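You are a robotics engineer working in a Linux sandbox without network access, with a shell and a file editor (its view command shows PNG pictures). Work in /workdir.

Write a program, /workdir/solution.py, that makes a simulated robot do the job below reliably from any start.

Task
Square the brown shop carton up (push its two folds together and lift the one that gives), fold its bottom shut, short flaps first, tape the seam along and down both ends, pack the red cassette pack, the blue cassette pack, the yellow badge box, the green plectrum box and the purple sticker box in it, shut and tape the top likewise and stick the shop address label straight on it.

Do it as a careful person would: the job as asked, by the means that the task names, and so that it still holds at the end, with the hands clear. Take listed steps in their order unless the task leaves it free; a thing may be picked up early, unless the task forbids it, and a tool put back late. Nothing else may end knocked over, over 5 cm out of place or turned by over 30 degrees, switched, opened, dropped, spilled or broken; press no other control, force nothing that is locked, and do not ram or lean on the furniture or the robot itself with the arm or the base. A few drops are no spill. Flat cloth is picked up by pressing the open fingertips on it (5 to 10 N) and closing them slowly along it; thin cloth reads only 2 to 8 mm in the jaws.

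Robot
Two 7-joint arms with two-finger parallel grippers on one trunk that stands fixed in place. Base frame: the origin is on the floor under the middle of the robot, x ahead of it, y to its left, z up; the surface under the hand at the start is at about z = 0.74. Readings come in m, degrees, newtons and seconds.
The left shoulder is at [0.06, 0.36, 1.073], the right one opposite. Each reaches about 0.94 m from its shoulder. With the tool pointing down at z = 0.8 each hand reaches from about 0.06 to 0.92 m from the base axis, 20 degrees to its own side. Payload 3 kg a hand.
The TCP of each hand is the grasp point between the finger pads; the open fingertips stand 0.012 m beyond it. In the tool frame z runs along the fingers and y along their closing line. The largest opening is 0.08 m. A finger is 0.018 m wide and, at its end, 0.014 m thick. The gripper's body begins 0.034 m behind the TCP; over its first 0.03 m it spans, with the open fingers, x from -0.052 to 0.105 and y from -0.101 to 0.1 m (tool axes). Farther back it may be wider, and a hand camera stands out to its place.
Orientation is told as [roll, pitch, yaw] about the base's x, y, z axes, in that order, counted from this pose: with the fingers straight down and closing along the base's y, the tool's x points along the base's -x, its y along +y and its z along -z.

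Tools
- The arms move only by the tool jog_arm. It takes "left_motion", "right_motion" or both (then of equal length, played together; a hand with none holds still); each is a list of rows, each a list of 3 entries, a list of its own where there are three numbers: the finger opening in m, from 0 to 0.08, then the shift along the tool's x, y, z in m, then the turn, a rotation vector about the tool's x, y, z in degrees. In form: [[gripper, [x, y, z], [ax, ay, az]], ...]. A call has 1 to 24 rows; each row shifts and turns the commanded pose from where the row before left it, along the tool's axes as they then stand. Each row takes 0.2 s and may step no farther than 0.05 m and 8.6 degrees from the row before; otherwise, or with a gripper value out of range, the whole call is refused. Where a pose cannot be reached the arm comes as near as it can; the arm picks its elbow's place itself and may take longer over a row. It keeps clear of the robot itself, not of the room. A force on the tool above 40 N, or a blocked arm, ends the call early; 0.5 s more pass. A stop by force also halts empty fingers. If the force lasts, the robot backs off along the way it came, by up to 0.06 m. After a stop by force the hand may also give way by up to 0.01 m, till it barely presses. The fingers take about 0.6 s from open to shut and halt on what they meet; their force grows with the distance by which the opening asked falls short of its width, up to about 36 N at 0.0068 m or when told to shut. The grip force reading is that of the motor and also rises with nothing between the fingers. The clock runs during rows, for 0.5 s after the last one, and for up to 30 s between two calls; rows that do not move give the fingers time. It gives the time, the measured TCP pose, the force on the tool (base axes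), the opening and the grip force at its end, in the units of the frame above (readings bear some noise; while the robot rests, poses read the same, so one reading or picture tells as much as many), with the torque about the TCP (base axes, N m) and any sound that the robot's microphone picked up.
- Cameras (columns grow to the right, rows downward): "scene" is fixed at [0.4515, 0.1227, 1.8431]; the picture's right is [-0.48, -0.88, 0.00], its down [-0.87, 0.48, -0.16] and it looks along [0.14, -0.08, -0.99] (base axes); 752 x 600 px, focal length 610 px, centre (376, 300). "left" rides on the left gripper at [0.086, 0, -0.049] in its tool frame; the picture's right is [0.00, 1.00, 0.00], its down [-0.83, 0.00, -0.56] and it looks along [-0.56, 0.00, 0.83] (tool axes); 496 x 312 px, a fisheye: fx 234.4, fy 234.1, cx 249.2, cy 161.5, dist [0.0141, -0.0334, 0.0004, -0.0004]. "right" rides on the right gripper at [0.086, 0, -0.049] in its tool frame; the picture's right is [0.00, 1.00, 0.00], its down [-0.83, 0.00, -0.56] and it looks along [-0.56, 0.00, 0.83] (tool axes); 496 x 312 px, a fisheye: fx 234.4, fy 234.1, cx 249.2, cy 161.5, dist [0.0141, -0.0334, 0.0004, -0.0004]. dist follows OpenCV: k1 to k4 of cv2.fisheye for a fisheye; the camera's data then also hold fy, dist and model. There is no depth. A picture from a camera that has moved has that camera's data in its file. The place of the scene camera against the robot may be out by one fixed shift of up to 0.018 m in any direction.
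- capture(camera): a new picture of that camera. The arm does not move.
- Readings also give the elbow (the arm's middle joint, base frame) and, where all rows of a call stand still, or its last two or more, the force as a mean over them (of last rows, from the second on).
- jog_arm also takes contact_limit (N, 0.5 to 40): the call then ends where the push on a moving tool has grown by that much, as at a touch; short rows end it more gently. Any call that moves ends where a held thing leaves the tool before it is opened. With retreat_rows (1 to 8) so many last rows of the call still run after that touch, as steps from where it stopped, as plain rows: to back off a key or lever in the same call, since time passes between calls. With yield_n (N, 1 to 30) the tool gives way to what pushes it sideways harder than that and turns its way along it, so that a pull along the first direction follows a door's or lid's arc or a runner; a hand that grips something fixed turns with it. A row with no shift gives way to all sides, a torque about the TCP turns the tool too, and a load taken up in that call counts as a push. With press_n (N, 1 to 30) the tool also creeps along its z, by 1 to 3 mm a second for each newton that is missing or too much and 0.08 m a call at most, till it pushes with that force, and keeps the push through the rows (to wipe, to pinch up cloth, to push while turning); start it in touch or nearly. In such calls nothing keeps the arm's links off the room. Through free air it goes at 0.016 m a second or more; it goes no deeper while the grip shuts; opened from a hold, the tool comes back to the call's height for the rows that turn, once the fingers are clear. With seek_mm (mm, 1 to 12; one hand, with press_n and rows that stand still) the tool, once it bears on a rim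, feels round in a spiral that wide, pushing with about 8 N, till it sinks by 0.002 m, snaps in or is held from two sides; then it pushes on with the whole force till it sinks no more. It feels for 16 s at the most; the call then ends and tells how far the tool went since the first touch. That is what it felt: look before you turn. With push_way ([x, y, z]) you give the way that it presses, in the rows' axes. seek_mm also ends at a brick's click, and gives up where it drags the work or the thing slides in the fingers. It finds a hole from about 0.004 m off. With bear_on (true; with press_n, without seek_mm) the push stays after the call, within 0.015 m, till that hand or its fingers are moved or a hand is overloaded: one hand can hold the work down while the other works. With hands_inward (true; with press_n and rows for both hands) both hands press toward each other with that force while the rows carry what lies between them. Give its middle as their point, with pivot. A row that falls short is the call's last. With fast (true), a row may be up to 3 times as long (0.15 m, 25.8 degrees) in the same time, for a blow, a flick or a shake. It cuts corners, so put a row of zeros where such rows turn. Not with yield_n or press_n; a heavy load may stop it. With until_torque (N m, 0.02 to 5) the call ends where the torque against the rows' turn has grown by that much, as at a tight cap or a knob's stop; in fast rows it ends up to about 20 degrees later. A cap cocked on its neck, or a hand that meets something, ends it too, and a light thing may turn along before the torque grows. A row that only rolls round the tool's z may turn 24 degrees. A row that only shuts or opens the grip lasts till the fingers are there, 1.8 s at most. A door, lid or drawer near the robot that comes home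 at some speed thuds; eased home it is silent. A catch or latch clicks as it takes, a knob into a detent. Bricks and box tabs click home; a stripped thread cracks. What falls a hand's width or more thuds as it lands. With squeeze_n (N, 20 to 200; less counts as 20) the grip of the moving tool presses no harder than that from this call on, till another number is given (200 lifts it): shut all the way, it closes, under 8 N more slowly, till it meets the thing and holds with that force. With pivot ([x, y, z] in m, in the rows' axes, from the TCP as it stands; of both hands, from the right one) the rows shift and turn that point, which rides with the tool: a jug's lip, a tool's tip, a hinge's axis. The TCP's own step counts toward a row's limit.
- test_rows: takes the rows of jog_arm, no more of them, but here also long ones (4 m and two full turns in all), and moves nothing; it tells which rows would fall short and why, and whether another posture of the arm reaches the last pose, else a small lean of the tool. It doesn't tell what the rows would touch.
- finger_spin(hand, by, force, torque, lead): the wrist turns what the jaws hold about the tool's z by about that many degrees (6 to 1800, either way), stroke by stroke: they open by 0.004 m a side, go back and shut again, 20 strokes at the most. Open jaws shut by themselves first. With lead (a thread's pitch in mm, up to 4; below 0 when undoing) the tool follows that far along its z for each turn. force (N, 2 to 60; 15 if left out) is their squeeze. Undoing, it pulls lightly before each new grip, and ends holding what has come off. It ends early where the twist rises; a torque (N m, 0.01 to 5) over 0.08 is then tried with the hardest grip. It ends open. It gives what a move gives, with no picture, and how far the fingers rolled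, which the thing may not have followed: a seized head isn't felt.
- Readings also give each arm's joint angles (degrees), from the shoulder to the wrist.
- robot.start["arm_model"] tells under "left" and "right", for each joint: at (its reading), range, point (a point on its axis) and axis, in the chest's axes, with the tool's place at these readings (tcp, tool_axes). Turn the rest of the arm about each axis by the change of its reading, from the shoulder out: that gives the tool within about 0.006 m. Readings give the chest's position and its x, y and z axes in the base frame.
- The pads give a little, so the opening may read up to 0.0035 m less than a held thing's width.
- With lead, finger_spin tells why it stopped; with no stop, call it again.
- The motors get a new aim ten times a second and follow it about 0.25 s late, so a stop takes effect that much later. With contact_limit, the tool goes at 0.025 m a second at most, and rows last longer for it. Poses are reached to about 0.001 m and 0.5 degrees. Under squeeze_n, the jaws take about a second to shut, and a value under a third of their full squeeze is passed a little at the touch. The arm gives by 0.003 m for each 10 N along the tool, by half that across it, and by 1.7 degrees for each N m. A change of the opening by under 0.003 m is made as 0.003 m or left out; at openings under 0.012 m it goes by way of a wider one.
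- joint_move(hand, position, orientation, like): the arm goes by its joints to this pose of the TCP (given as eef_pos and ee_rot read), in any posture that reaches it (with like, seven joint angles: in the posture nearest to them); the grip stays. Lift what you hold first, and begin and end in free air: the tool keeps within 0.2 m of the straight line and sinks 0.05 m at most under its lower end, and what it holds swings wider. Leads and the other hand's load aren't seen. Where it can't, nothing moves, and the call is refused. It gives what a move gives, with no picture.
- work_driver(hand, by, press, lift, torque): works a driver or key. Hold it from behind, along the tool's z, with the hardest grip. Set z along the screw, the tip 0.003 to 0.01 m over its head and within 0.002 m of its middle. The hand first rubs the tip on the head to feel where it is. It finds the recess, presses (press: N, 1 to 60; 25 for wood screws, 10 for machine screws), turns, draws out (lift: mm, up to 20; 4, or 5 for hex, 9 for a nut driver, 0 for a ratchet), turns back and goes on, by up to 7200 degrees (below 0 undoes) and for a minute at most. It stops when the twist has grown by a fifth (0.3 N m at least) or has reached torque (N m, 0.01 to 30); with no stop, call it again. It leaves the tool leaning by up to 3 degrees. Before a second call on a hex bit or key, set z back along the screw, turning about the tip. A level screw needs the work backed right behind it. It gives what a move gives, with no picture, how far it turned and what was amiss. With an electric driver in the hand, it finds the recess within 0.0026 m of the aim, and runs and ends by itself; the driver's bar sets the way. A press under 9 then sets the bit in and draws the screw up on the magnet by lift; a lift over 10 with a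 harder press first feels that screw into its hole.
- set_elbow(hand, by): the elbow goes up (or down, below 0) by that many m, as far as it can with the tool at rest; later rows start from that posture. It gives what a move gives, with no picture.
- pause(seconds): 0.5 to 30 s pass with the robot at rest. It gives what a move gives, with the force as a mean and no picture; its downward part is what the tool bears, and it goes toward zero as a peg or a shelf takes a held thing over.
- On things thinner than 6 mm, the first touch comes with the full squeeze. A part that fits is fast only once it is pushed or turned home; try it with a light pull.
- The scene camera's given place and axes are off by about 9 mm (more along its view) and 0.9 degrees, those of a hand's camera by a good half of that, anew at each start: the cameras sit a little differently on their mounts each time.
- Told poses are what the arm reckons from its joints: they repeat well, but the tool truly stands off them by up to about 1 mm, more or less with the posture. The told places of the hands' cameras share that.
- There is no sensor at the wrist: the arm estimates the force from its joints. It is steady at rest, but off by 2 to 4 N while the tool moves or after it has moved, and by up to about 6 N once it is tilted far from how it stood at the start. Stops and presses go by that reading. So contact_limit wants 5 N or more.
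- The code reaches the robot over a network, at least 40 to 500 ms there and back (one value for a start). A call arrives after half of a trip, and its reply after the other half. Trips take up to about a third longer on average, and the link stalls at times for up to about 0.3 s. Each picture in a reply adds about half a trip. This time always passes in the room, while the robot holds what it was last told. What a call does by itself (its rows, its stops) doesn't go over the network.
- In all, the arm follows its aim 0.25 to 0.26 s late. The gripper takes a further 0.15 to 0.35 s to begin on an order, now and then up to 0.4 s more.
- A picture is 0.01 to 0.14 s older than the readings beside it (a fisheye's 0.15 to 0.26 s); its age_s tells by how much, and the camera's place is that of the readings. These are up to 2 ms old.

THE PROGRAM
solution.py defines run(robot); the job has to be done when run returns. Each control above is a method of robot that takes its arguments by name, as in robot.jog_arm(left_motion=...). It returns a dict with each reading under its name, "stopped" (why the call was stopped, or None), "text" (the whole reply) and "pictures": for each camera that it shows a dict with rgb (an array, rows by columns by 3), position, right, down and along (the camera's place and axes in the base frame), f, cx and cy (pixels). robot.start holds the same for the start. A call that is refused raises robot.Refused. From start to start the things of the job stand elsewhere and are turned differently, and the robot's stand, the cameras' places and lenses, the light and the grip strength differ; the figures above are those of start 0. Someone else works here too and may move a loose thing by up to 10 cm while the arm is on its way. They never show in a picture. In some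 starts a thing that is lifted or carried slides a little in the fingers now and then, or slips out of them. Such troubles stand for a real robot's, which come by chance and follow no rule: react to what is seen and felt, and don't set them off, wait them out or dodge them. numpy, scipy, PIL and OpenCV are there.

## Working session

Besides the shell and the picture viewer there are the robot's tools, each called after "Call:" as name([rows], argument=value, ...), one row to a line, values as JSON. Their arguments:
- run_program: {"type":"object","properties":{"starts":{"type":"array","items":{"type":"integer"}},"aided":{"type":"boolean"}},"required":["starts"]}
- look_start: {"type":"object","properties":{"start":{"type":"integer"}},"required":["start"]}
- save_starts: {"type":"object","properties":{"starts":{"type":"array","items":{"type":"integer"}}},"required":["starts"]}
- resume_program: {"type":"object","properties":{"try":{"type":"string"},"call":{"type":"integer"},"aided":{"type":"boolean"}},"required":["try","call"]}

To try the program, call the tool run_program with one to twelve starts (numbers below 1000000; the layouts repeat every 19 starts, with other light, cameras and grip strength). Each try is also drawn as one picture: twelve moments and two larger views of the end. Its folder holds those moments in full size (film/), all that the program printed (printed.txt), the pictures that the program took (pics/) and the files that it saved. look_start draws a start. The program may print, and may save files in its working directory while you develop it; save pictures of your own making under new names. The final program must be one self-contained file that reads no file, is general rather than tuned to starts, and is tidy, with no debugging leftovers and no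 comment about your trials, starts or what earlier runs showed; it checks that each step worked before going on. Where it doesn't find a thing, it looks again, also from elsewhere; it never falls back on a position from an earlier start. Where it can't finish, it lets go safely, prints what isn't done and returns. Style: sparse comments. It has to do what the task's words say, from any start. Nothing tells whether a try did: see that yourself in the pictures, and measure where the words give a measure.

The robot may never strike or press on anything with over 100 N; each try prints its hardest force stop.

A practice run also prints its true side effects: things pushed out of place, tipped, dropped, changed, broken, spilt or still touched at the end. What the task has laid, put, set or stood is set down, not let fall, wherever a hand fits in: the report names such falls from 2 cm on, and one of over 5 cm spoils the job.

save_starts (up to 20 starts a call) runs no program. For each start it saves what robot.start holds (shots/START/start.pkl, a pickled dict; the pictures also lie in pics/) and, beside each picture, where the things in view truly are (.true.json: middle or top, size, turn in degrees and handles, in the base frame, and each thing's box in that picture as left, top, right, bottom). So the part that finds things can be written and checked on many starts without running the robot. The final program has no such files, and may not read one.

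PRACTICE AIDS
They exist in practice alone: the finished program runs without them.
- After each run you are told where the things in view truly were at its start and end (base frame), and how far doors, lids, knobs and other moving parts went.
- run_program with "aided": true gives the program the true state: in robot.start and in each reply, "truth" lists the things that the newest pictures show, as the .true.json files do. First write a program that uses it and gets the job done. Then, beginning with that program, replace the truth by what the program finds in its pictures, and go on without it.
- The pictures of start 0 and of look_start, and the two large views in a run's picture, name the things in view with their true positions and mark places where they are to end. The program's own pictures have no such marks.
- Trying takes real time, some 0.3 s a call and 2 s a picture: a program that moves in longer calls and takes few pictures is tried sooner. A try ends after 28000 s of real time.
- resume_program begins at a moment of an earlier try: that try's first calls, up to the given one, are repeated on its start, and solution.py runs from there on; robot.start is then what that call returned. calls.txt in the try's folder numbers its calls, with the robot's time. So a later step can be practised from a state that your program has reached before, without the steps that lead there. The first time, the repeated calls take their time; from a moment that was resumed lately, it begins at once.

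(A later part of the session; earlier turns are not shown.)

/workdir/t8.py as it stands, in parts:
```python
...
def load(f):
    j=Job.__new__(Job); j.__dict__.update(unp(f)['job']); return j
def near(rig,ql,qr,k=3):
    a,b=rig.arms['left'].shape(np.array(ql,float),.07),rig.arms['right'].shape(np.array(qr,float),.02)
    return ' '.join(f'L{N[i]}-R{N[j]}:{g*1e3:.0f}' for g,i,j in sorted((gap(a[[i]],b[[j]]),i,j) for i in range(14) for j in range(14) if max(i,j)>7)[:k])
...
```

View /workdir/v/a.png

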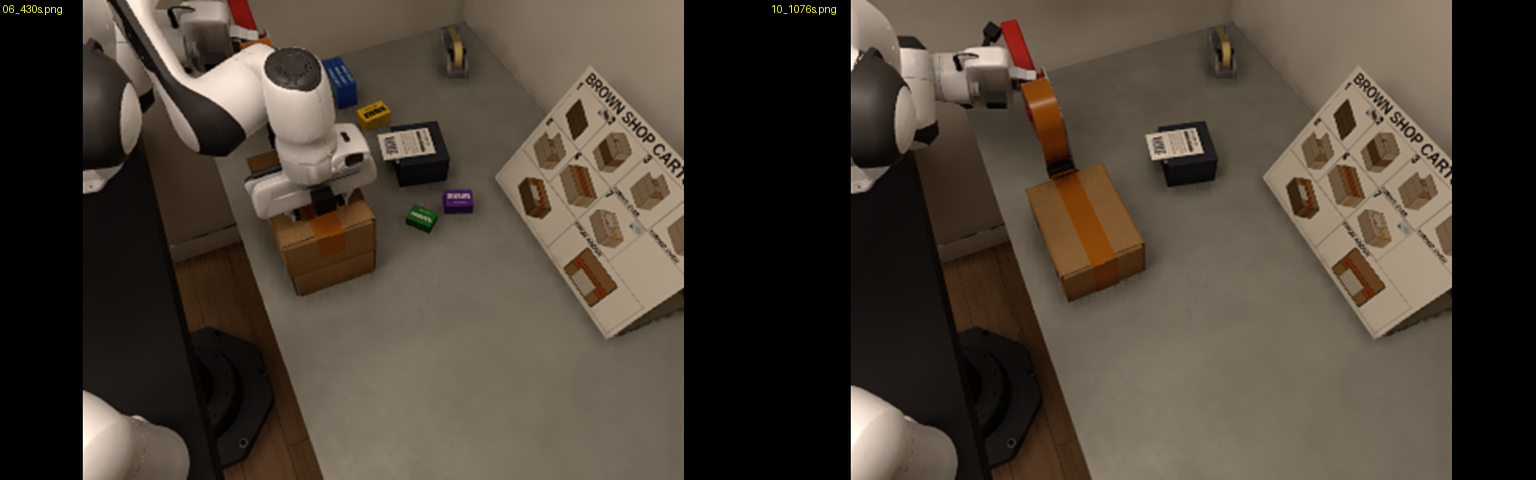

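```bash
cd /workdir && cat dr.sh; cat dry.py | head -150; cat t8.py; cat x_job.py; cat dev.py; cat lg.sh
```

```text
printf '%s\n' "$@" | xargs -P2 -I{} sh -c 'D=1 W=400 python3 dry.py {} > /tmp/d{}.txt 2>&1'
for j in "$@"; do tail -${T:-7} /tmp/d$j.txt | sed -E 's/arms@[a-z_>T]+=-?[0-9] //g; s/arms@[a-z_>T]+=-?[0-9]$//' | cut -c1-${C:-260}; done
"""kinematic dry run: python3 dry.py [layouts] [-v]"""
import sys,traceback,copy; sys.path.insert(0,'/workdir')
import os; os.environ['OMP_NUM_THREADS']=os.environ['OPENBLAS_NUM_THREADS']='1'
from tsee import *
import g_items,i_flaps,functools; print=functools.partial(print,flush=True)
class Fake:
    class Refused(Exception): pass
    def __init__(s,st):
        s.start=st; s.A={h:Arm(st,h) for h in HANDS}; s.q={h:np.array(st[h+'_joint angles'],float) for h in HANDS}; s.w={h:.08 for h in HANDS}; s.n=0; s.notes={}
        s.cmd={h:s.A[h].forward(s.q[h])[:2] for h in HANDS}; s.r=s.reply()
    def reply(s):
        r=dict(text='',stopped=None); s.n+=1
        for h in HANDS:
            p,R=s.A[h].forward(s.q[h])[:2]
            r.update({h+'_eef_pos':p,h+'_ee_rot':Rotation.from_matrix(R@DOWN).as_euler('xyz',degrees=True),h+'_force':np.zeros(3),h+'_width':s.w[h],h+'_joint angles':s.q[h].copy()})
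        return r
    def note(s,what,v,lim):
        if v<lim:
            fr=[f.name for f in traceback.extract_stack() if '/src/' in f.filename and f.name not in('call','play','go','move','both','shift','fingers','<lambda>')]
            k=what+'@'+'>'.join(fr[-2:] if fr[-1]!='travel' else [x for x in fr if x!='travel'][-1:]+['T']); s.notes[k]=min(v,s.notes.get(k,9e9))
    def check(s,hs):
        j=s.job; sh={h:s.A[h].shape(s.q[h],max(s.w[h],0)) for h in HANDS}
        if os.environ.get('V') and gap(*sh.values())<-.005:
            N='slab bump cam wrist f f f f upper elbow fore plate link7 shoulder'.split(); g,a,b=min((gap(sh['left'][[a]],sh['right'][[b]]),a,b) for a in range(14) for b in range(14))
            print(s.n,[f'{f.name}:{f.lineno}' for f in traceback.extract_stack() if '/src/' in f.filename and 'd_arm' not in f.filename][-1],f'{g*1e3:.0f} L{N[a]} R{N[b]}',s.q['left'].round(),s.q['right'].round())
        s.note('arms',gap(*sh.values())*1e3,5); s.note('hands',gap(sh['left'][:8],sh['right'][:8])*1e3,20); s.note('wall',(j.rig.wall-corners(sh['left'])[:,1].max())*1e3,15)
        for h in hs:
            if any(f.name=='swing' for f in traceback.extract_stack()): s.note('elbow',s.A[h].elbow_room(s.q[h])*1e3,15)
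            s.note('slack'+h[0]+str(np.argmin(np.minimum(s.q[h]-s.A[h].low,s.A[h].high-s.q[h]))+1),s.A[h].slack(s.q[h]),3)
            s.note('feeder',gap(sh[h],j.fixtures()[2:3])*1e3,2)
            if j.gun and not any(f.name in('take_gun','return_gun','lay_gun','release_gun') for f in traceback.extract_stack()) and not j.gun_grasp: s.note('gun',gap(sh[h],j.gun.body)*1e3,2)
            if not any(f.name in('pick','set_down','pack') for f in traceback.extract_stack()):
                for c,t in j.items.items(): s.note(c,gap(sh[h],t.boxes())*1e3,2)
        if j.gun_grasp and any(f.name=='disentangle' for f in traceback.extract_stack()):
            s.note('guncarton',gap(placed(j.rig.load['right'],*s.A['right'].forward(s.q['right'])[:2]),j.carton.boxes())*1e3,10)
        if j.gun_grasp and any(f.name=='run_tape' for f in traceback.extract_stack()):
            g=placed(j.rig.load['right'],*s.A['right'].forward(s.q['right'])[:2]); s.note('gunleft',gap(g,sh['left'])*1e3,0); s.note('gunthings',gap(g,j.obstacles('gun','carton'))*1e3,3)
    def jog_arm(s,**k):
        hs=[h for h in HANDS if h+'_motion' in k]; n=len(k[hs[0]+'_motion'])
        for i in range(n):
            for h in hs:
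                w,d,t=k[h+'_motion'][i]; p,R=s.cmd[h]
                if norm(d)>.05 or norm(t)>8.6 or not 0<=w<=.08: raise s.Refused(str((w,d,t)))
                s.cmd[h]=p+R@d,R@spun(t); s.w[h]=w; s.q[h]=s.A[h].follow([s.cmd[h]],s.q[h])[-1]
            if i%4==3 or i==n-1: s.check(hs)
        return s.reply()
    def joint_move(s,hand,position,orientation,like):
        s.cmd[hand]=np.array(position),tool(*orientation); q0=s.q[hand]; q1=s.A[hand].follow([s.cmd[hand]],np.array(like))[-1]
        for t in (.33,.66,1): s.q[hand]=q0+(q1-q0)*t; s.check([hand])
        return s.reply()
    def pause(s,seconds): return s.reply()
class Dry(Job):
    def survey(s): s.over_flat_carton()
    def view(s,*a): return None
    def over_flat_carton(s):
        s.rig.picture=lambda *a:None
        for index in (0,1): s.rig.go(**{h:s.lookout(h,index) for h in HANDS})
        Job.over_flat_carton(s)
    def fit_carton(s,views,guesses,slack):
        s.carton=replace(guesses[0],pose=guesses[0].pose.copy())
        if s.carton.pose[3]>20: s.carton.pose[3]=90
    def refind(s,c,v=()): return s.items[c]
    def update_items(s,v): pass
    def find_gun(s,v): return s.gun
    def find_label(s,v): return s.label
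    def check_hold(s): pass
    def check_gun(s): pass
    def holds(s,*a): return True
    def taped(s,*a): return s.carton.flaps[2]>80
    def check_label(s): s.see_carton()
    def bear_on(s,*a): return 0
    def see_flaps(s,e,*a,**k):
        s.carton.flaps[:]=e
        return Job.see_flaps(s,e,*a,**k)
if os.path.exists('/workdir/dry_extra.py'): exec(open('/workdir/dry_extra.py').read())
import l_label as k_label
class _C:
    def __init__(s,*a): pass
    def counts(s,*a): return 0,0,1
k_label.Cover=_C
g_items.misplaced=lambda *a:False
_post=Arm.posture
def post(s,poses,like,obstacles,beside=NOTHING):
    r=_post(s,poses,like,obstacles,beside)
    if r[1]<0 and any(f.name=='travel' for f in traceback.extract_stack()) and os.environ.get('D'):
        print('  posture fails',s.hand,[p[0].round(2) for p in poses],poses[0][1][:,2].round(2),poses[0][1][:,0].round(2))
        for e,w in SWIVELS[:9]:
            q=s.solve(*poses[0][:2],like,vec(e,0,-e,0,w,0,-w))
            if q is None: print('   ',e,w,None); continue
            path=s.follow(poses[1:],q,13); print('   ',e,w,q.round(),len(path),[f"{s.slack(x):.0f}j{np.argmin(np.minimum(x-s.low,s.high-x))+1}/{gap(s.links(x),obstacles)*1e3:.0f}" for x in path])
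    return r
Arm.posture=post
_as=Rig.astray
def as2(s,h):
    r=_as(s,h)
    if r and os.environ.get('D'): print('  short',h,s.pose(h)[0].round(3),s.told[h][0].round(3),round(norm(rotvec(s.pose(h)[1].T@s.told[h][1]))),s.joints(h).round())
    return r
Rig.astray=as2
def one(k):
    L=copy.deepcopy(unp('/workdir/layouts2.pkl')[k]); st=pickle.load(open(f'/workdir/shots/{k}/start.pkl','rb')); f=Fake(st); j=Dry(f); f.job=j; j.rig.reading=f.r; j.rig.told=dict(f.cmd)
    j.rig.wall=L.pop('wall'); j.__dict__.update(L); j.rig.heard=lambda x:x=='rip' or j.rig.told['right'][1][2,1]**2<.25; t0=time.time(); o=''
    j.gun=Gun(j.gun.shape,j.gun.pose)
    j.carton.pose[:2]+=0.08*j.carton.u[:2]
    j.bare=L.get('bare',(GRID[...,0]>j.edge)&(GRID[...,1]<j.rig.wall-.12)&(GRID[...,0]<.8))
    for i,(name,step) in enumerate(j.steps()):
        if i>int(os.environ.get('STOP',99)): break
        try: step()
        except Exception as e:
            o=f' !! [{i}] {e!r} '+'>'.join(f'{t.name}:{t.lineno}' for t in traceback.extract_tb(e.__traceback__)[1:]); break
    return f"{k} {j.place} s{j.slide} n{f.n} {time.time()-t0:.0f}s{o} "+' '.join(f'{a}={b:.0f}' for a,b in f.notes.items())
if __name__=='__main__':
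    from multiprocessing import Pool
    ks=[int(a) for a in sys.argv[1:]] or range(19)
    for r in Pool(min(len(ks),os.cpu_count())).imap(one,ks): print(r[:int(os.environ.get('W',420))],flush=True)
import sys; sys.path.insert(0,'/workdir')
from tsee import *
N='slab bump cam wrist f f f f upper elbow fore plate link7 shoulder'.split()
def load(f):
    j=Job.__new__(Job); j.__dict__.update(unp(f)['job']); return j
def near(rig,ql,qr,k=3):
    a,b=rig.arms['left'].shape(np.array(ql,float),.07),rig.arms['right'].shape(np.array(qr,float),.02)
    return ' '.join(f'L{N[i]}-R{N[j]}:{g*1e3:.0f}' for g,i,j in sorted((gap(a[[i]],b[[j]]),i,j) for i in range(14) for j in range(14) if max(i,j)>7)[:k])
def setq(rig,h,q):
    q=np.array(q,float); p,R=rig.arms[h].forward(q)[:2]; rig.reading.update({h+'_joint angles':q,h+'_eef_pos':p,h+'_ee_rot':Rotation.from_matrix(R@DOWN).as_euler('xyz',degrees=True)}); rig.told[h]=p,R
if __name__=='__main__':
    j=load('runs/113_start17/s5.pkl'); rig=j.rig; R=(43,32,36,104,-99,90,-101)
    for L in ((-22,-19,23,114,8,84,-86),(-8,-31,13,132,5,78,-40),(2,-44,4,150,3,73,5),(10,30,44,110,-26,51,-18)): print(L,near(rig,L,R),'|',near(rig,L,(46,41,36,98,-104,99,-119)))
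    print(rig.arms['right'].forward(np.array(R,float))[2].round(2)); print(rig.arms['left'].forward(np.array((-22,-19,23,114,8,84,-86.)))[2].round(2))
    j=load('runs/113_start15/s14.pkl'); rig=j.rig; setq(rig,'left',(2,-44,4,150,3,73,5))
    j.take('right','gun',placed(GUN_BODY,-GUN_HOLD.T@GUN_GRIP,GUN_HOLD.T)); rig.opening['right']=0
    for q in ((3,-33,19,173,-143,34,-22),(9,-41,-35,172,-97,11,-60)):
        setq(rig,'right',q); a=rig.arms['right']
        g,e=a.posture([handle_pose(j.gun_rest,.05),handle_pose(j.gun_rest)],'down',j.obstacles())
        for w in rig.route('right',g,j.obstacles()):
            s=a.shape(w,0); print(w.round(),a.forward(w)[0].round(2),a.forward(w)[2][5].round(2),'own upper %.0f'%(1e3*gap(s[[0,1,2,3,12]],s[[8]])))
        print()
# dev runner: staged, with resumable states
CFG=dict(stop=99,tries=1)
exec(open('/workdir/cfg.py').read())
import types
_m=sys.modules['sol']=types.ModuleType('sol')
for _c in (Rig,Arm,Lens,Thing,Gun,Carton,Grasp,LabelGrasp): _c.__module__='sol'; setattr(_m,_c.__name__,_c)
_U=pickle.Unpickler
def key(r): return '/workdir/states/%.2f_%.4f_%.4f.pkl'%(r['time'],r['left_eef_pos'][0],r['right_eef_pos'][1])
def nearest(r):
    import glob
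    val=lambda f:np.array([float(x) for x in os.path.basename(f)[:-4].split('_')]); me=val(key(r))
    return min(glob.glob('/workdir/states/*.pkl'),key=lambda f:norm((val(f)-me)/(1,.001,.001))-os.path.getmtime(f)*1e-5)
def ctruth():
    T=SPY.T; o=''
    if 'carton' in T: t=T['carton']; o+=f"true {np.array(t['centre'])} yaw {t.get('yaw')}"+('' if 'carton' in SPY.seen else '?')
    f=lambda n:f"{T[n].get('now',-99):.0f}"+('' if n in SPY.seen else '?') if n in T else '-'
    return o+' w '+f('left wall')+' b '+' '.join(f(k+' bottom flap') for k in('left','right','back','front'))+' t '+' '.join(f(k+' top flap') for k in('left','right','back','front'))
_fit=World.fit_carton
def _fit2(self,*a):
    try: m=_fit(self,*a)
    except Setback: say(f'  fit FAILED n{SPY.n}',ctruth()); raise
    c=self.carton; e=''
    if {'left wall','right wall'}<=set(SPY.T):
        d=(tv('left wall')+tv('right wall'))/2-c.centre; e=f"err {d@c.u*1e3:.0f},{d@c.v*1e3:.0f},{d[2]*1e3:.0f},{wrap(bearing(tv('right wall')-tv('left wall'))-c.pose[2]):.1f}"+('' if {'left wall','right wall'}<=SPY.seen else '?')
    say(f"  fit n{SPY.n} m{m:.2f} r{c.roll} {c.pose[0]:.3f} {c.pose[1]:.3f} {c.pose[2]:.1f} w{c.pose[3]:.0f}",*c.pose[4:].round().astype(int),'|',e,ctruth().split(' w ')[1]); return m
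World.fit_carton=_fit2
def _trace(cls,name,show=None):
    f=getattr(cls,name)
    def g(self,*a,**k):
        r=f(self,*a,**k); say(f'  {name}{[x for x in a if isinstance(x,(str,int,float))] or ""} n{SPY.n}',show(self,r,*a) if show else ''); return r
    setattr(cls,name,g)
_trace(Folder,'plan',lambda j,r:f'{j.place} slide {j.slide} edge {j.edge:.3f} wall {j.rig.wall:.2f}')
_trace(Handler,'pick',lambda j,r,c:f"{r.hand} {r.side} {r.roll} {r.pitch} {r.offset} w{j.rig.width(r.hand):.4f}")
_trace(Handler,'refind',lambda j,r,c,*a:err(r,ITEMS[c][0])+f' {r.pose}')
for _n in('open_up','bend_corners','true_up','flip'): _trace(Folder,_n)
for _n in('fold_flaps','bend_flaps','pack'): _trace(Packer,_n)
gt=lambda j,r,*a:str({k:v for k,v in SPY.T.get('red tape gun',{}).items() if k in('centre','yaw','tilt')})+('' if 'red tape gun' in SPY.seen else '?')
for _n in('take_gun','lay_gun','tip_gun','turn_gun_over'): _trace(GunHandler,_n,gt)
_trace(GunHandler,'inspect_gun',lambda j,r:f'{j.gun.pose} {j.gun.fall} '+gt(j,r))
_trace(Taper,'pinch_seam')
_trace(Taper,'meet_left_end',lambda j,r,*a:f"w{j.rig.width('right')*1e3:.1f} h{(j.roller()-j.carton.centre)[2]*1e3:.0f}")
_trace(Folder,'feel_table',lambda j,r,*a:{h:round(float(v),4) for h,v in r.items()})
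_trace(Taper,'bear_on',lambda j,r,*a:f"{r:.4f} F{j.rig.force('right')-a[2]} {j.rig.sounds[-3:]}")
_trace(Taper,'run_tape',lambda j,r:f"{j.rig.sounds}")
_trace(Taper,'taped',lambda j,r,*a:r)
_trace(Labeller,'plan_label',lambda j,r:f"{r[0]} {r[1].hand} {r[1].side} {r[1].joints.round()}")
lt=lambda j,r,*a:str({k:v for k,v in SPY.T.get('shop address label',{}).items() if k in('centre','yaw','tilt','foot_top_z')})+('' if 'shop address label' in SPY.seen else '?')
for _n in('take_label','lay_label','check_label'): _trace(Labeller,_n,lt)
_trace(World,'find_label',lambda j,r,*a:err(r,'shop address label',180,dy=90))
_trace(World,'find_gun',lambda j,r,*a:err(r,'red tape gun',360,vec(-.036,-.009,0)))
_dr=misplaced
def misplaced(v,b,c):
    r=_dr(v,b,c)
    if r: say(f'  misplaced n{SPY.n} {c}',Cover([v],b,c,0.04).counts(b))
    return r
_as=Rig.astray
def _as2(s,h):
    r=_as(s,h)
    if r and not SPY.last.get('stopped'): say(f'  astray n{SPY.n} {h} d{(s.pose(h)[0]-s.told[h][0])*1e3} rot{norm(rotvec(s.pose(h)[1].T@s.told[h][1])):.1f} F{s.force(h)} q{s.joints(h).round()}',[l[60:330] for l in SPY.last['text'].splitlines() if 'short' in l or 'reach' in l])
    return r and not CFG.get('lenient')
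Rig.astray=_as2
_call=Rig.call
def _call2(s,c,**k):
    r=_call(s,c,**k)
    if c in('jog_arm','joint_move'):
        sh={h:s.shape(h) for h in HANDS}; g=gap(*sh.values()); ym=corners(sh['left'])[:,1].max(); hs=[h for h in HANDS if h+'_motion' in k or k.get('hand')==h]
        if g<0.0 or ym>s.wall-0.015 or (r['stopped'] and 'contact_limit' not in k) or CFG.get('verbose',(0,0))[0]<=SPY.n<CFG.get('verbose',(0,0))[1]:
            say(f'   .{SPY.n} gap{g*1e3:.0f} y{ym:.2f}',*[f"{h[0].upper()} {' '.join('%.0f'%x for x in s.pose(h)[0]*1e3)} F{','.join('%.0f'%x for x in s.force(h))}"+(f" q{','.join('%.0f'%x for x in s.joints(h))}" if CFG.get('q',1) else '') for h in hs],CFG.get('extra',lambda:'')())
    return r
Rig.call=_call2
def run(robot):
    global SPY,JOB
    SPY=Spy(robot); first=0
    if robot.start['time']>0:
        d=_U(open(CFG.get('state') or nearest(robot.start),'rb')).load(); job=Job.__new__(Job); job.__dict__.update(dict(gun_home=None,gun_rest=None,label_grasp=None,label_laid=False,way_out=[],**CFG.get('defaults',{}))); job.__dict__.update(d['job']); job.rig.wall=getattr(job.rig,'wall',0) or job.wall; job.rig.__dict__.setdefault('load',{h:NOTHING for h in HANDS}); job.__dict__.setdefault('carried',None); job.rig.robot=SPY; SPY.T={**d['T'],**SPY.T}; SPY.n=d['n']; first=d['step']
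    else: job=Job(SPY)
    JOB=job
    for a in('gun','gun_home','gun_rest'):
        g=getattr(job,a)
        if g and not isinstance(g,Gun): setattr(job,a,Gun(g.shape,g.pose))
    for i,(name,step) in enumerate(job.steps()):
        if i<first: continue
        if i>CFG['stop']: break
        if i>first:
            job.rig.pause(0.5); job.rig.robot=None; os.makedirs('/workdir/states',exist_ok=True)
            for f in(key(SPY.last),f's{i}.pkl'): pickle.dump(dict(job=job.__dict__,n=SPY.n,T=SPY.T,step=i),open(f,'wb'))
            job.rig.robot=SPY
        say(f'[{i}] {name} n{SPY.n} t{SPY.t:.0f} cpu{_time.process_time():.0f}')
        for k in range(CFG['tries']):
            try:
                if job.held or job.gun_grasp: raise Setback('still holding')
                CFG.get('hook',{}).get(i,lambda j:step())(job); break
            except Exception as e:
                tb=traceback.extract_tb(e.__traceback__); say(f'  !! n{SPY.n} {e!r}'[:200],'>'.join(f'{t.name}:{t.lineno}' for t in tb[2:]))
                if not isinstance(e,Setback) or k==CFG['tries']-1: return
            try: job.recover()
            except Setback as e: say(f'  !! recover n{SPY.n} {e!r}'[:200],'>'.join(f'{t.name}:{t.lineno}' for t in traceback.extract_tb(e.__traceback__)[1:]))
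    say(f'end n{SPY.n} t{SPY.t:.0f}')
import pickle, traceback, time as _time, os, sys
np.set_printoptions(linewidth=220,suppress=True,precision=3)
def say(*a):
    with open('log.txt','a') as f: print(*a,file=f)
class Spy:
    """counts calls, keeps truth and pictures"""
    def __init__(s,robot):
        s._r=robot; s.start=robot.start; s.Refused=robot.Refused; s.n=0; s.T={}; s.seen=set(); s.t=0; s.note(robot.start); s.last=robot.start; s.pics=[]
    def note(s,r):
        s.seen=set(); s.t=r.get('time',s.t)
        for t in r.get('truth',[]):
            n=t['name'].replace('brown shop carton ','').replace('brown shop ',''); s.T[n]=t; s.seen.add(n)
    def __getattr__(s,name):
        if name.startswith('_'): raise AttributeError(name)
        def f(**k):
            try: r=getattr(s._r,name)(**k)
            except s.Refused as e: say('   REFUSED',name,str(e)[:200]); raise
            s.n+=1; s.note(r); s.last=r
            if 'left_eef_pos' in r:
                f1=lambda v,m=1:','.join('%.0f'%(x*m) for x in v); g=s.T.get('red tape gun',{}) if 'red tape gun' in s.seen else {}
                who='>'.join(f'{t.name}:{t.lineno}' for t in traceback.extract_stack() if t.name not in('f','g','call','_call2','play','go','move','both','shift','<lambda>','run','travel','swing') and t.filename==traceback.extract_stack()[-1].filename)[-40:]
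                with open('all.txt','a') as o: print(s.n,'t%.0f'%s.t,name[:5],*[f"{h[0].upper()} {f1(r[h+'_eef_pos'],1e3)} r{f1(r[h+'_ee_rot'])} F{f1(r[h+'_force'])} w{r[h+'_width']*1e3:.1f} g{r[h+'_grip_force']:.0f} q{f1(r[h+'_joint angles'])}" for h in HANDS if h+'_motion' in k or k.get('hand')==h or name=='pause'],g and f"gun {f1(g['centre'],1e3)} {f1(g['handles'][0],1e3)}" or '',*[l[7:] for l in r['text'].splitlines() if 'heard' in l],who,file=o)
            if r.get('stopped'): say('   STOP',s.n,r['stopped'][:120])
            return r
        return f
SPY=None
def tv(n,k='centre'): return np.array(SPY.T[n][k],float)
def err(th,n,per=180,off=vec(0,0,0),dy=0):
    if not th or n not in SPY.T: return f'{n}:-'
    t=SPY.T[n]; d=(th.foot+turn(Z,th.pose[2])@off-tv(n))*1000
    return f"{n.split()[0]}:{d[0]:.0f},{d[1]:.0f},{wrap(th.pose[2]-t.get('yaw',0)-dy,per):.0f}"+('' if n in SPY.seen else '?')
def dumpjob(job,name):
    r=job.rig.robot; job.rig.robot=None
    try: pickle.dump(dict(job=job.__dict__,n=SPY.n+getattr(SPY,'n0',0),T=SPY.T),open(f'{name}.pkl','wb'))
    finally: job.rig.robot=r
_pic=Rig.picture
def _picture(self,hand,*a):
    p=_pic(self,hand,*a); k={a:(np.array(b) if a=='rgb' else b) for a,b in p[0].items()}
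    pickle.dump(dict(pic=k,hand=hand,body=p[2],mount=p[1].mount,grey=p[1].grey,T={n:SPY.T[n] for n in SPY.seen}),open(f'p{SPY.n:04d}.pkl','wb')); return p
Rig.picture=_picture
n=${1:-$(ls -d runs/* | tail -1 | cut -c6-8)}; for d in runs/${n}_*; do echo "== $d $(date +%H:%M)"; grep -v "fit n\|refind\|feel_table\|bend_\|open_up\|fold_flaps\|  pack\[\|find_gun\|take_gun\|pinch_seam\|flip\[\|gap-[0-9] \|STOP.*row 5.*changed by\|find_label\|lay_label" $d/log.txt | sed -E "s/heard: //g; s/stopped in //; s/the force on the tool //; s/(changed by).*/\1/; s/\(the readings.*\)'\)//; s/^(\[[0-9]+\]) .* (n[0-9]+ t[0-9]+) cpu.*/\1 \2/; s/'//g" | cut -c1-${2:-200} | tr -s ' ' | awk '/^\[/{printf "\n%s",$0;next}{printf " |%s",$0}'; echo; done
```

```bash
cd /workdir && (V=1 STOP=5 W=600 python3 dry.py 5 2>&1 | tail -30) ; grep -h "k_tape\|finish_strip" runs/11[45]_*/all.txt | head -0; for r in 114_start7 115_start13 115_start0; do echo == $r; grep "finish_strip\|run_tape" runs/$r/all.txt | cut -c1-170 | sed -n '11,20p'; done
```

```text
195 guide:39 -6 Lfore Rfore [ 13.  31.  40. 107. -25.  51. -25.] [ 33.  16.  33. 121. -96.  73. -78.]
5 [  0.47  -0.06 -90.  ] s0.143 n220 6s arms@tape>run_tape=-3 arms@finish_strip>guide=-6 arms@run_tape>guide=-4 guncarton@run_tape>disentangle=-3
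== 114_start7
285 t566 jog_a R 412,154,1000 r84,19,-104 F0,3,-5 w21.8 g32 q43,30,35,115,-99,96,-112 gun 415,116,1004 409,209,1020 n_tape:2386>finish_strip:2343>guide:2284
287 t571 jog_a R 412,142,964 r83,20,-105 F-1,7,-6 w22.2 g32 q48,31,28,116,-98,94,-108 gun 415,104,967 409,197,985 rip, rip n_tape:2386>finish_strip:2354>guide:2284
288 t574 jog_a R 415,112,996 r78,34,-108 F-0,5,-7 w22.2 g32 q43,20,30,124,-96,85,-95 gun 418,75,990 413,160,1031 n_tape:2386>finish_strip:2358>guide:2284
289 t576 jog_a R 416,95,1010 r74,40,-109 F-0,4,-6 w22.2 g32 q40,14,30,128,-95,79,-89 gun 419,59,999 414,138,1051 n_tape:2386>finish_strip:2358>guide:2284
290 t578 jog_a R 417,80,1021 r71,46,-112 F-0,7,-6 w22.2 g32 q39,10,30,131,-95,75,-84 gun 420,45,1006 415,118,1066 snap n_tape:2386>finish_strip:2358>guide:2284
291 t579 jog_a R 416,104,1026 r71,45,-112 F1,2,-5 w22.2 g32 q40,13,31,127,-94,77,-87 gun 418,68,1011 414,142,1070 :2445>tape:2428>run_tape:2387>guide:2284
292 t580 jog_a L 442,-193,953 r-0,0,-86 F-0,1,-1 w69.8 g0 q30,32,30,96,-18,57,-19 gun 419,67,1011 415,142,1070 seal:2445>tape:2428>run_tape:2388
293 t584 jog_a L 509,233,1228 r0,-0,-86 F1,0,-0 w69.8 g0 q-1,-18,14,114,4,83,-74 gun 419,67,1012 414,142,1070 tape:2428>run_tape:2389>disentangle:2394
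294 t588 jog_a R 445,-270,1147 r35,68,-143 F2,0,-7 w22.2 g32 q23,-50,-14,165,-122,18,-76 gun 446,-293,1117 445,-258,1205 tape:2428>run_tape:2389>disentangle:2394
616 t1228 jog_a R 421,-286,975 r25,70,-160 F1,2,-6 w21.8 g32 q-13,-35,39,173,-146,31,-9 gun 419,-307,944 422,-277,1035 :2445>tape:2428>run_tape:2369>guide:2284
== 115_start13
224 t422 jog_a R 508,221,964 r83,20,-106 F1,4,-6 w22.1 g22 q68,43,-1,89,-91,79,-118 gun 510,183,968 506,277,986 rip, rip n_tape:2397>finish_strip:2365>guide:2295
225 t425 jog_a R 511,191,997 r78,33,-109 F0,2,-5 w22.4 g22 q65,33,-1,99,-91,73,-104 gun 512,154,991 508,239,1033 n_tape:2397>finish_strip:2369>guide:2295
226 t427 jog_a R 511,174,1011 r74,40,-111 F1,1,-7 w22.4 g22 q64,29,-1,104,-92,70,-98 gun 512,138,1000 509,218,1052 n_tape:2397>finish_strip:2369>guide:2295
227 t428 jog_a R 512,159,1021 r71,45,-113 F2,2,-5 w22.4 g22 q63,25,-1,108,-92,67,-92 gun 513,124,1007 510,198,1067 snap n_tape:2397>finish_strip:2369>guide:2295
228 t430 jog_a R 510,182,1026 r71,45,-113 F0,-1,-6 w22.4 g22 q64,28,-0,103,-91,68,-95 gun 512,147,1012 509,221,1072 :2456>tape:2439>run_tape:2398>guide:2295
229 t430 jog_a L 530,-115,952 r-0,-0,-87 F2,1,1 w69.7 g0 q5,38,48,97,-32,60,-23 gun 513,147,1012 509,221,1072 seal:2456>tape:2439>run_tape:2399
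230 t435 jog_a L 608,310,1227 r-0,-0,-87 F1,-0,2 w69.7 g0 q-45,-3,48,98,3,84,-84 gun 512,147,1012 509,221,1072 tape:2439>run_tape:2400>disentangle:2405
231 t438 jog_a R 530,-192,1147 r35,68,-144 F1,-0,-6 w22.1 g22 q45,-29,-23,149,-120,32,-71 gun 531,-215,1117 530,-179,1205 tape:2439>run_tape:2400>disentangle:2405
570 t1057 jog_a R 527,-205,976 r24,70,-155 F-1,-0,-6 w22.1 g22 q88,-18,-67,156,-146,51,-41 gun 528,-227,945 527,-197,1035 :2456>tape:2439>run_tape:2380>guide:2295
576 t1071 jog_a L 516,98,929 r0,-32,-88 F3,-1,2 w27.5 g0 q-40,14,67,140,39,25,-98 gun 523,-127,999 522,-97,1089 seal:2456>tape:2439>run_tape:2389
== 115_start0
```

```bash
cd /workdir && python3 - <<'E'
import json,numpy as np
for s,prs in ((43,((188,189),(236,237),(303,304),(601,602),(672,673))),(38,((255,256),(302,303),(379,380),(675,676),(748,749)))):
  for a,b in prs:
    l=json.load(open(f'runs/116_start{s}/pics/{a:03d}_left.json'));r=json.load(open(f'runs/116_start{s}/pics/{b:03d}_right.json'))
    pl,pr=np.array(l['position']),np.array(r['position']); d=pr-pl
    print(s,a,((pl+pr)/2).round(3),np.degrees(np.arctan2(d[1],d[0])).round(1))
E
cat src/h_carton.py | sed -n 1,140p
```

```text
43 188 [ 0.471 -0.061  1.092] -90.1
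43 236 [ 0.47  -0.062  1.092] -90.4
43 303 [ 0.465 -0.059  1.092] -90.1
43 601 [ 0.468 -0.063  1.022] -89.8
43 672 [ 0.466 -0.065  1.023] -89.5
38 255 [ 0.492 -0.057  1.092] -89.2
38 302 [ 0.492 -0.058  1.092] -89.2
38 379 [ 0.49  -0.065  1.092] -86.5
38 675 [ 0.488 -0.037  1.022] -89.2
38 748 [ 0.486 -0.039  1.022] -88.5
from g_items import *
# ---------------------------------------------------------------- squaring and turning the carton

# How far the fingers push past the folds at each angle: hard until the carton gives, then lightly.
OPENING_ARC = ((2, 0.011), (5, 0.011), (10, 0.007), (16, 0.005), (24, 0.003), (35, 0.003), (45, 0.002),
               (55, 0.002), (60, 0.002), (65, 0.001), (70, 0.001), (75, 0.001), (80, 0.001), (84, 0.001))


def low_part(boxes):
    return boxes[corners(boxes).reshape(len(boxes), 8, 3)[..., 2].min(1) < TABLE + 0.1]


def sheet(carton):
    return placed(block((-0.19, 0.19), (-0.129, 0.129), (0, 0.012)), at_height(carton.pose, TABLE), turn(Z, carton.pose[2]))


def between(a, b, t):
    return a.moved(*(a.pose + t * (b.pose - a.pose))[:3])


class Folder(Handler):
    """Squares the carton up, turns it over and works its flaps."""

    def __init__(self, robot):
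        super().__init__(robot)
        self.flat_place = None
        self.slide = 0.0

    def standing_things(self):
        return self.obstacles("carton", *ITEMS)[2:]

    def plan(self):
        """Chooses where to work: within both arms' reach, on the table, and clear of the feeder."""
        feeder, gun = self.fixtures()[2:], self.gun.body
        options = []

        def crowding(shape):
            return 0.8 * (gap(shape, gun) < 0.012) - 120 * min(gap(shape, feeder), 0.02)

        for yaw in (-90, -97, -83):
            room = low_part(work_room(vec(0, 0, yaw)))
            for x, y in itertools.product(np.arange(0.44, 0.57, 0.015), np.arange(-0.14, -0.01, 0.02)):
                place = vec(x, y, yaw)
                stretch, cramp = (norm(place[:2] - self.rig.arms[h].points[1, :2]) for h in HANDS)
                if x > self.edge + 0.1 + abs(yaw + 90) * 0.002 and stretch < 0.66:
                    shape = placed(room, at_height(place, 0), np.eye(3))
                    cost = norm((place - (0.49, -0.06, -90)) / (0.04, 0.06, 4))
                    cost += 60 * max(0, stretch - 0.63) + 30 * max(0, 0.46 - cramp)
                    options.append((cost + crowding(shape), place, shape))
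        best = None
        for cost, place, shape in sorted(options, key=lambda option: option[0])[:12]:
            for slide in (0.143, 0.07, 0.0):
                flat = flat_carton(*lying_place(place) - np.r_[(slide - 0.08) * heading(place[2])[:2], 0])
                squaring = low_part(squaring_room(flat, slide))
                room = np.concatenate([shape, squaring])
                in_the_way = sum(gap(room, item.boxes()) < 0.012 for item in self.items.values())
                total = cost + crowding(squaring) + 0.4 * in_the_way
                if best is None or total < best[0]:
                    best = total, place, flat, slide, room
        if best is None:
            raise Setback("there is no room to work on the carton")
        _, self.place, self.flat_place, self.slide, self.keep_free = best

    def drag_way(self):
        """Stops for the flat carton on its way to its place, clear of gun and feeder, and the room it sweeps."""
        fixed, start, goal = self.standing_things(), self.carton, self.flat_place
        best = None
        shifts = sorted(itertools.product((0, -0.04, 0.04, -0.08), (0, -0.05, 0.05)), key=norm)
        for shift, share in itertools.product(shifts, (0.5, 0.0, 1.0)):
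            via = between(start, goal, 0.5)
            via = between(start, goal, share).moved(*(via.pose[:2] + shift), between(start, goal, share).pose[2])
            if via.pose[0] < self.edge + 0.07:
                continue
            way = [between(a, b, t) for a, b in ((start, via), (via, goal)) for t in np.linspace(0, 1, 7)[1:]]
            room = np.concatenate([sheet(c) for c in way])
            clear = min(gap(room, fixed), gap(sheet(start), fixed), 0.015) - 0.02 * norm(shift) - 0.001 * (share != 0.5)
            if best is None or clear > best[0]:
                best = clear, way, room
        return best[1:]

    def clear_room(self):
        """Sets aside the items that stand where the carton or the hands will be, or too close to them."""
        def astray(colour):
            item = self.items[colour]
            if gap(item.boxes(), self.keep_free) < 0.006:
                return True
            return not self.ready_to_pack(colour, item) and not any(self.grasps(item, self.packing_obstacles(colour)))

        working = self.keep_free
        if self.carton.pose[3] < 20:
            self.keep_free = np.concatenate([working, self.drag_way()[1]])
        try:
            for _ in range(10):
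                colour = next(filter(astray, self.items), None)
                if not colour:
                    break
                self.make_way(colour)
        finally:
            self.keep_free = working

    def see_flat_carton(self):
        """Looks from above the folds; gives the views."""
        above = apart(self.carton, pair(drag_pose, self.carton, 0.25), 0.06)
        self.bring_both([above, pair(drag_pose, self.carton), pair(drag_pose, self.flat_place)], "down")
        self.rig.pause(0.5)
        views = [self.view(h) for h in HANDS]
        self.fit_carton(views, [self.carton], np.zeros(9))
        return views

    def drag(self):
        """Slides the flat carton to its place with the fingertips on top of it."""
        rig = self.rig
        for _ in range(4):
            self.clear_room()
            before = self.carton
            self.update_items(self.see_flat_carton())
            if norm((self.carton.pose - self.flat_place.pose)[:3] / (0.008, 0.008, 2.5)) < 1:
                return
            way, room = self.drag_way()
            if norm(self.carton.centre - before.centre) > 0.01 or any(gap(room, t.boxes()) < 0.003 for t in self.items.values()):
                continue
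            rig.both([pair(drag_pose, self.carton, up) for up in (0.1, 0.03)])
            rig.both([pair(drag_pose, self.carton, 0.008)], step=0.006, dwell=1)
            rest = [rig.force(h)[2] for h in HANDS]
            for up in (0.002, 0.0005, -0.001):
                rig.both([pair(drag_pose, self.carton, up)], step=0.002, dwell=2)
                if min(rig.force(h)[2] - before for h, before in zip(HANDS, rest)) > 7:
                    break
            rig.both([pair(drag_pose, c, up) for c in way], step=0.012, deg=3, dwell=1)
            self.carton = way[-1]
            rig.both([pair(drag_pose, self.carton, up) for up in (0.02, 0.12)])
        raise Setback("the flat carton is not at its place")

    def update_items(self, views):
        """Follows items that somebody has moved."""
        for colour, item in self.items.items():
            shape = item.boxes()
            good, bad, _ = Cover(views, shape, colour, 0.02).counts(shape)
            if bad > 0.5 * good + 20:
                self.items[colour] = self.find_item(colour, views) or item
```

```bash
cd /workdir && for r in 112_start17 112_start7 113_start17 113_start15 114_start7 115_start13; do echo == $r; grep "gap-" runs/$r/log.txt | cut -c1-110 | awk '{print $1,$2}' | tr '\n' ' '; echo; done; cat > t16.py <<'E'
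import sys,re; sys.path.insert(0,'/workdir')
from t8 import *
for r in sys.argv[1:]:
    j=load(f'runs/{r}/s5.pkl'); q={}
    for l in open(f'runs/{r}/all.txt'):
        for h,m in re.findall(r' ([LR]) \S+ r\S+ F\S+ w\S+ g\S+ q(\S+)',l): q[h]=[float(x) for x in m.split(',')]
        if 'finish_strip' in l or 'meet_left' in l:
            print(r,l.split()[0],q['L'],q['R'],near(j.rig,q['L'],q['R'],2))
E
python3 t16.py 114_start7 115_start13 | awk 'NR%3==0' | sed 's/\.0//g'
```

```text
== 112_start17
.237 gap-1 .238 gap-3 .391 gap-8 
== 112_start7
.388 gap-0 
== 113_start17

== 113_start15
.334 gap-7 
== 114_start7
.364 gap-0 
== 115_start13

114_start7 287 [30, 34, 29, 97, -19, 55, -19] [48, 31, 28, 116, -98, 94, -108] Lfore-Rfore:21 Lfore-Relbow:59
114_start7 290 [30, 34, 29, 97, -19, 55, -19] [39, 10, 30, 131, -95, 75, -84] Lfore-Rfore:21 Lfore-Rslab:42
114_start7 634 [38, 39, 20, 98, -18, 46, -27] [-64, -61, 125, 107, -49, 53, -115] Lelbow-Rfore:67 Lupper-Rfore:101
115_start13 223 [6, 40, 47, 97, -34, 58, -22] [68, 40, -1, 90, -90, 79, -120] Lfore-Rfore:47 Lelbow-Rfore:55
115_start13 226 [6, 40, 47, 97, -34, 58, -22] [64, 29, -1, 104, -92, 70, -98] Lfore-Rfore:23 Lfore-Rslab:55
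115_start13 585 [15, 43, 35, 98, -31, 49, -24] [93, 54, -35, 88, -69, 62, -118] Lelbow-Rfore:57 Lfore-Rfore:90
115_start13 588 [15, 43, 35, 98, -31, 49, -24] [92, 58, -34, 87, -69, 62, -115] Lelbow-Rfore:74 Lshoulder-Rfore:101
```

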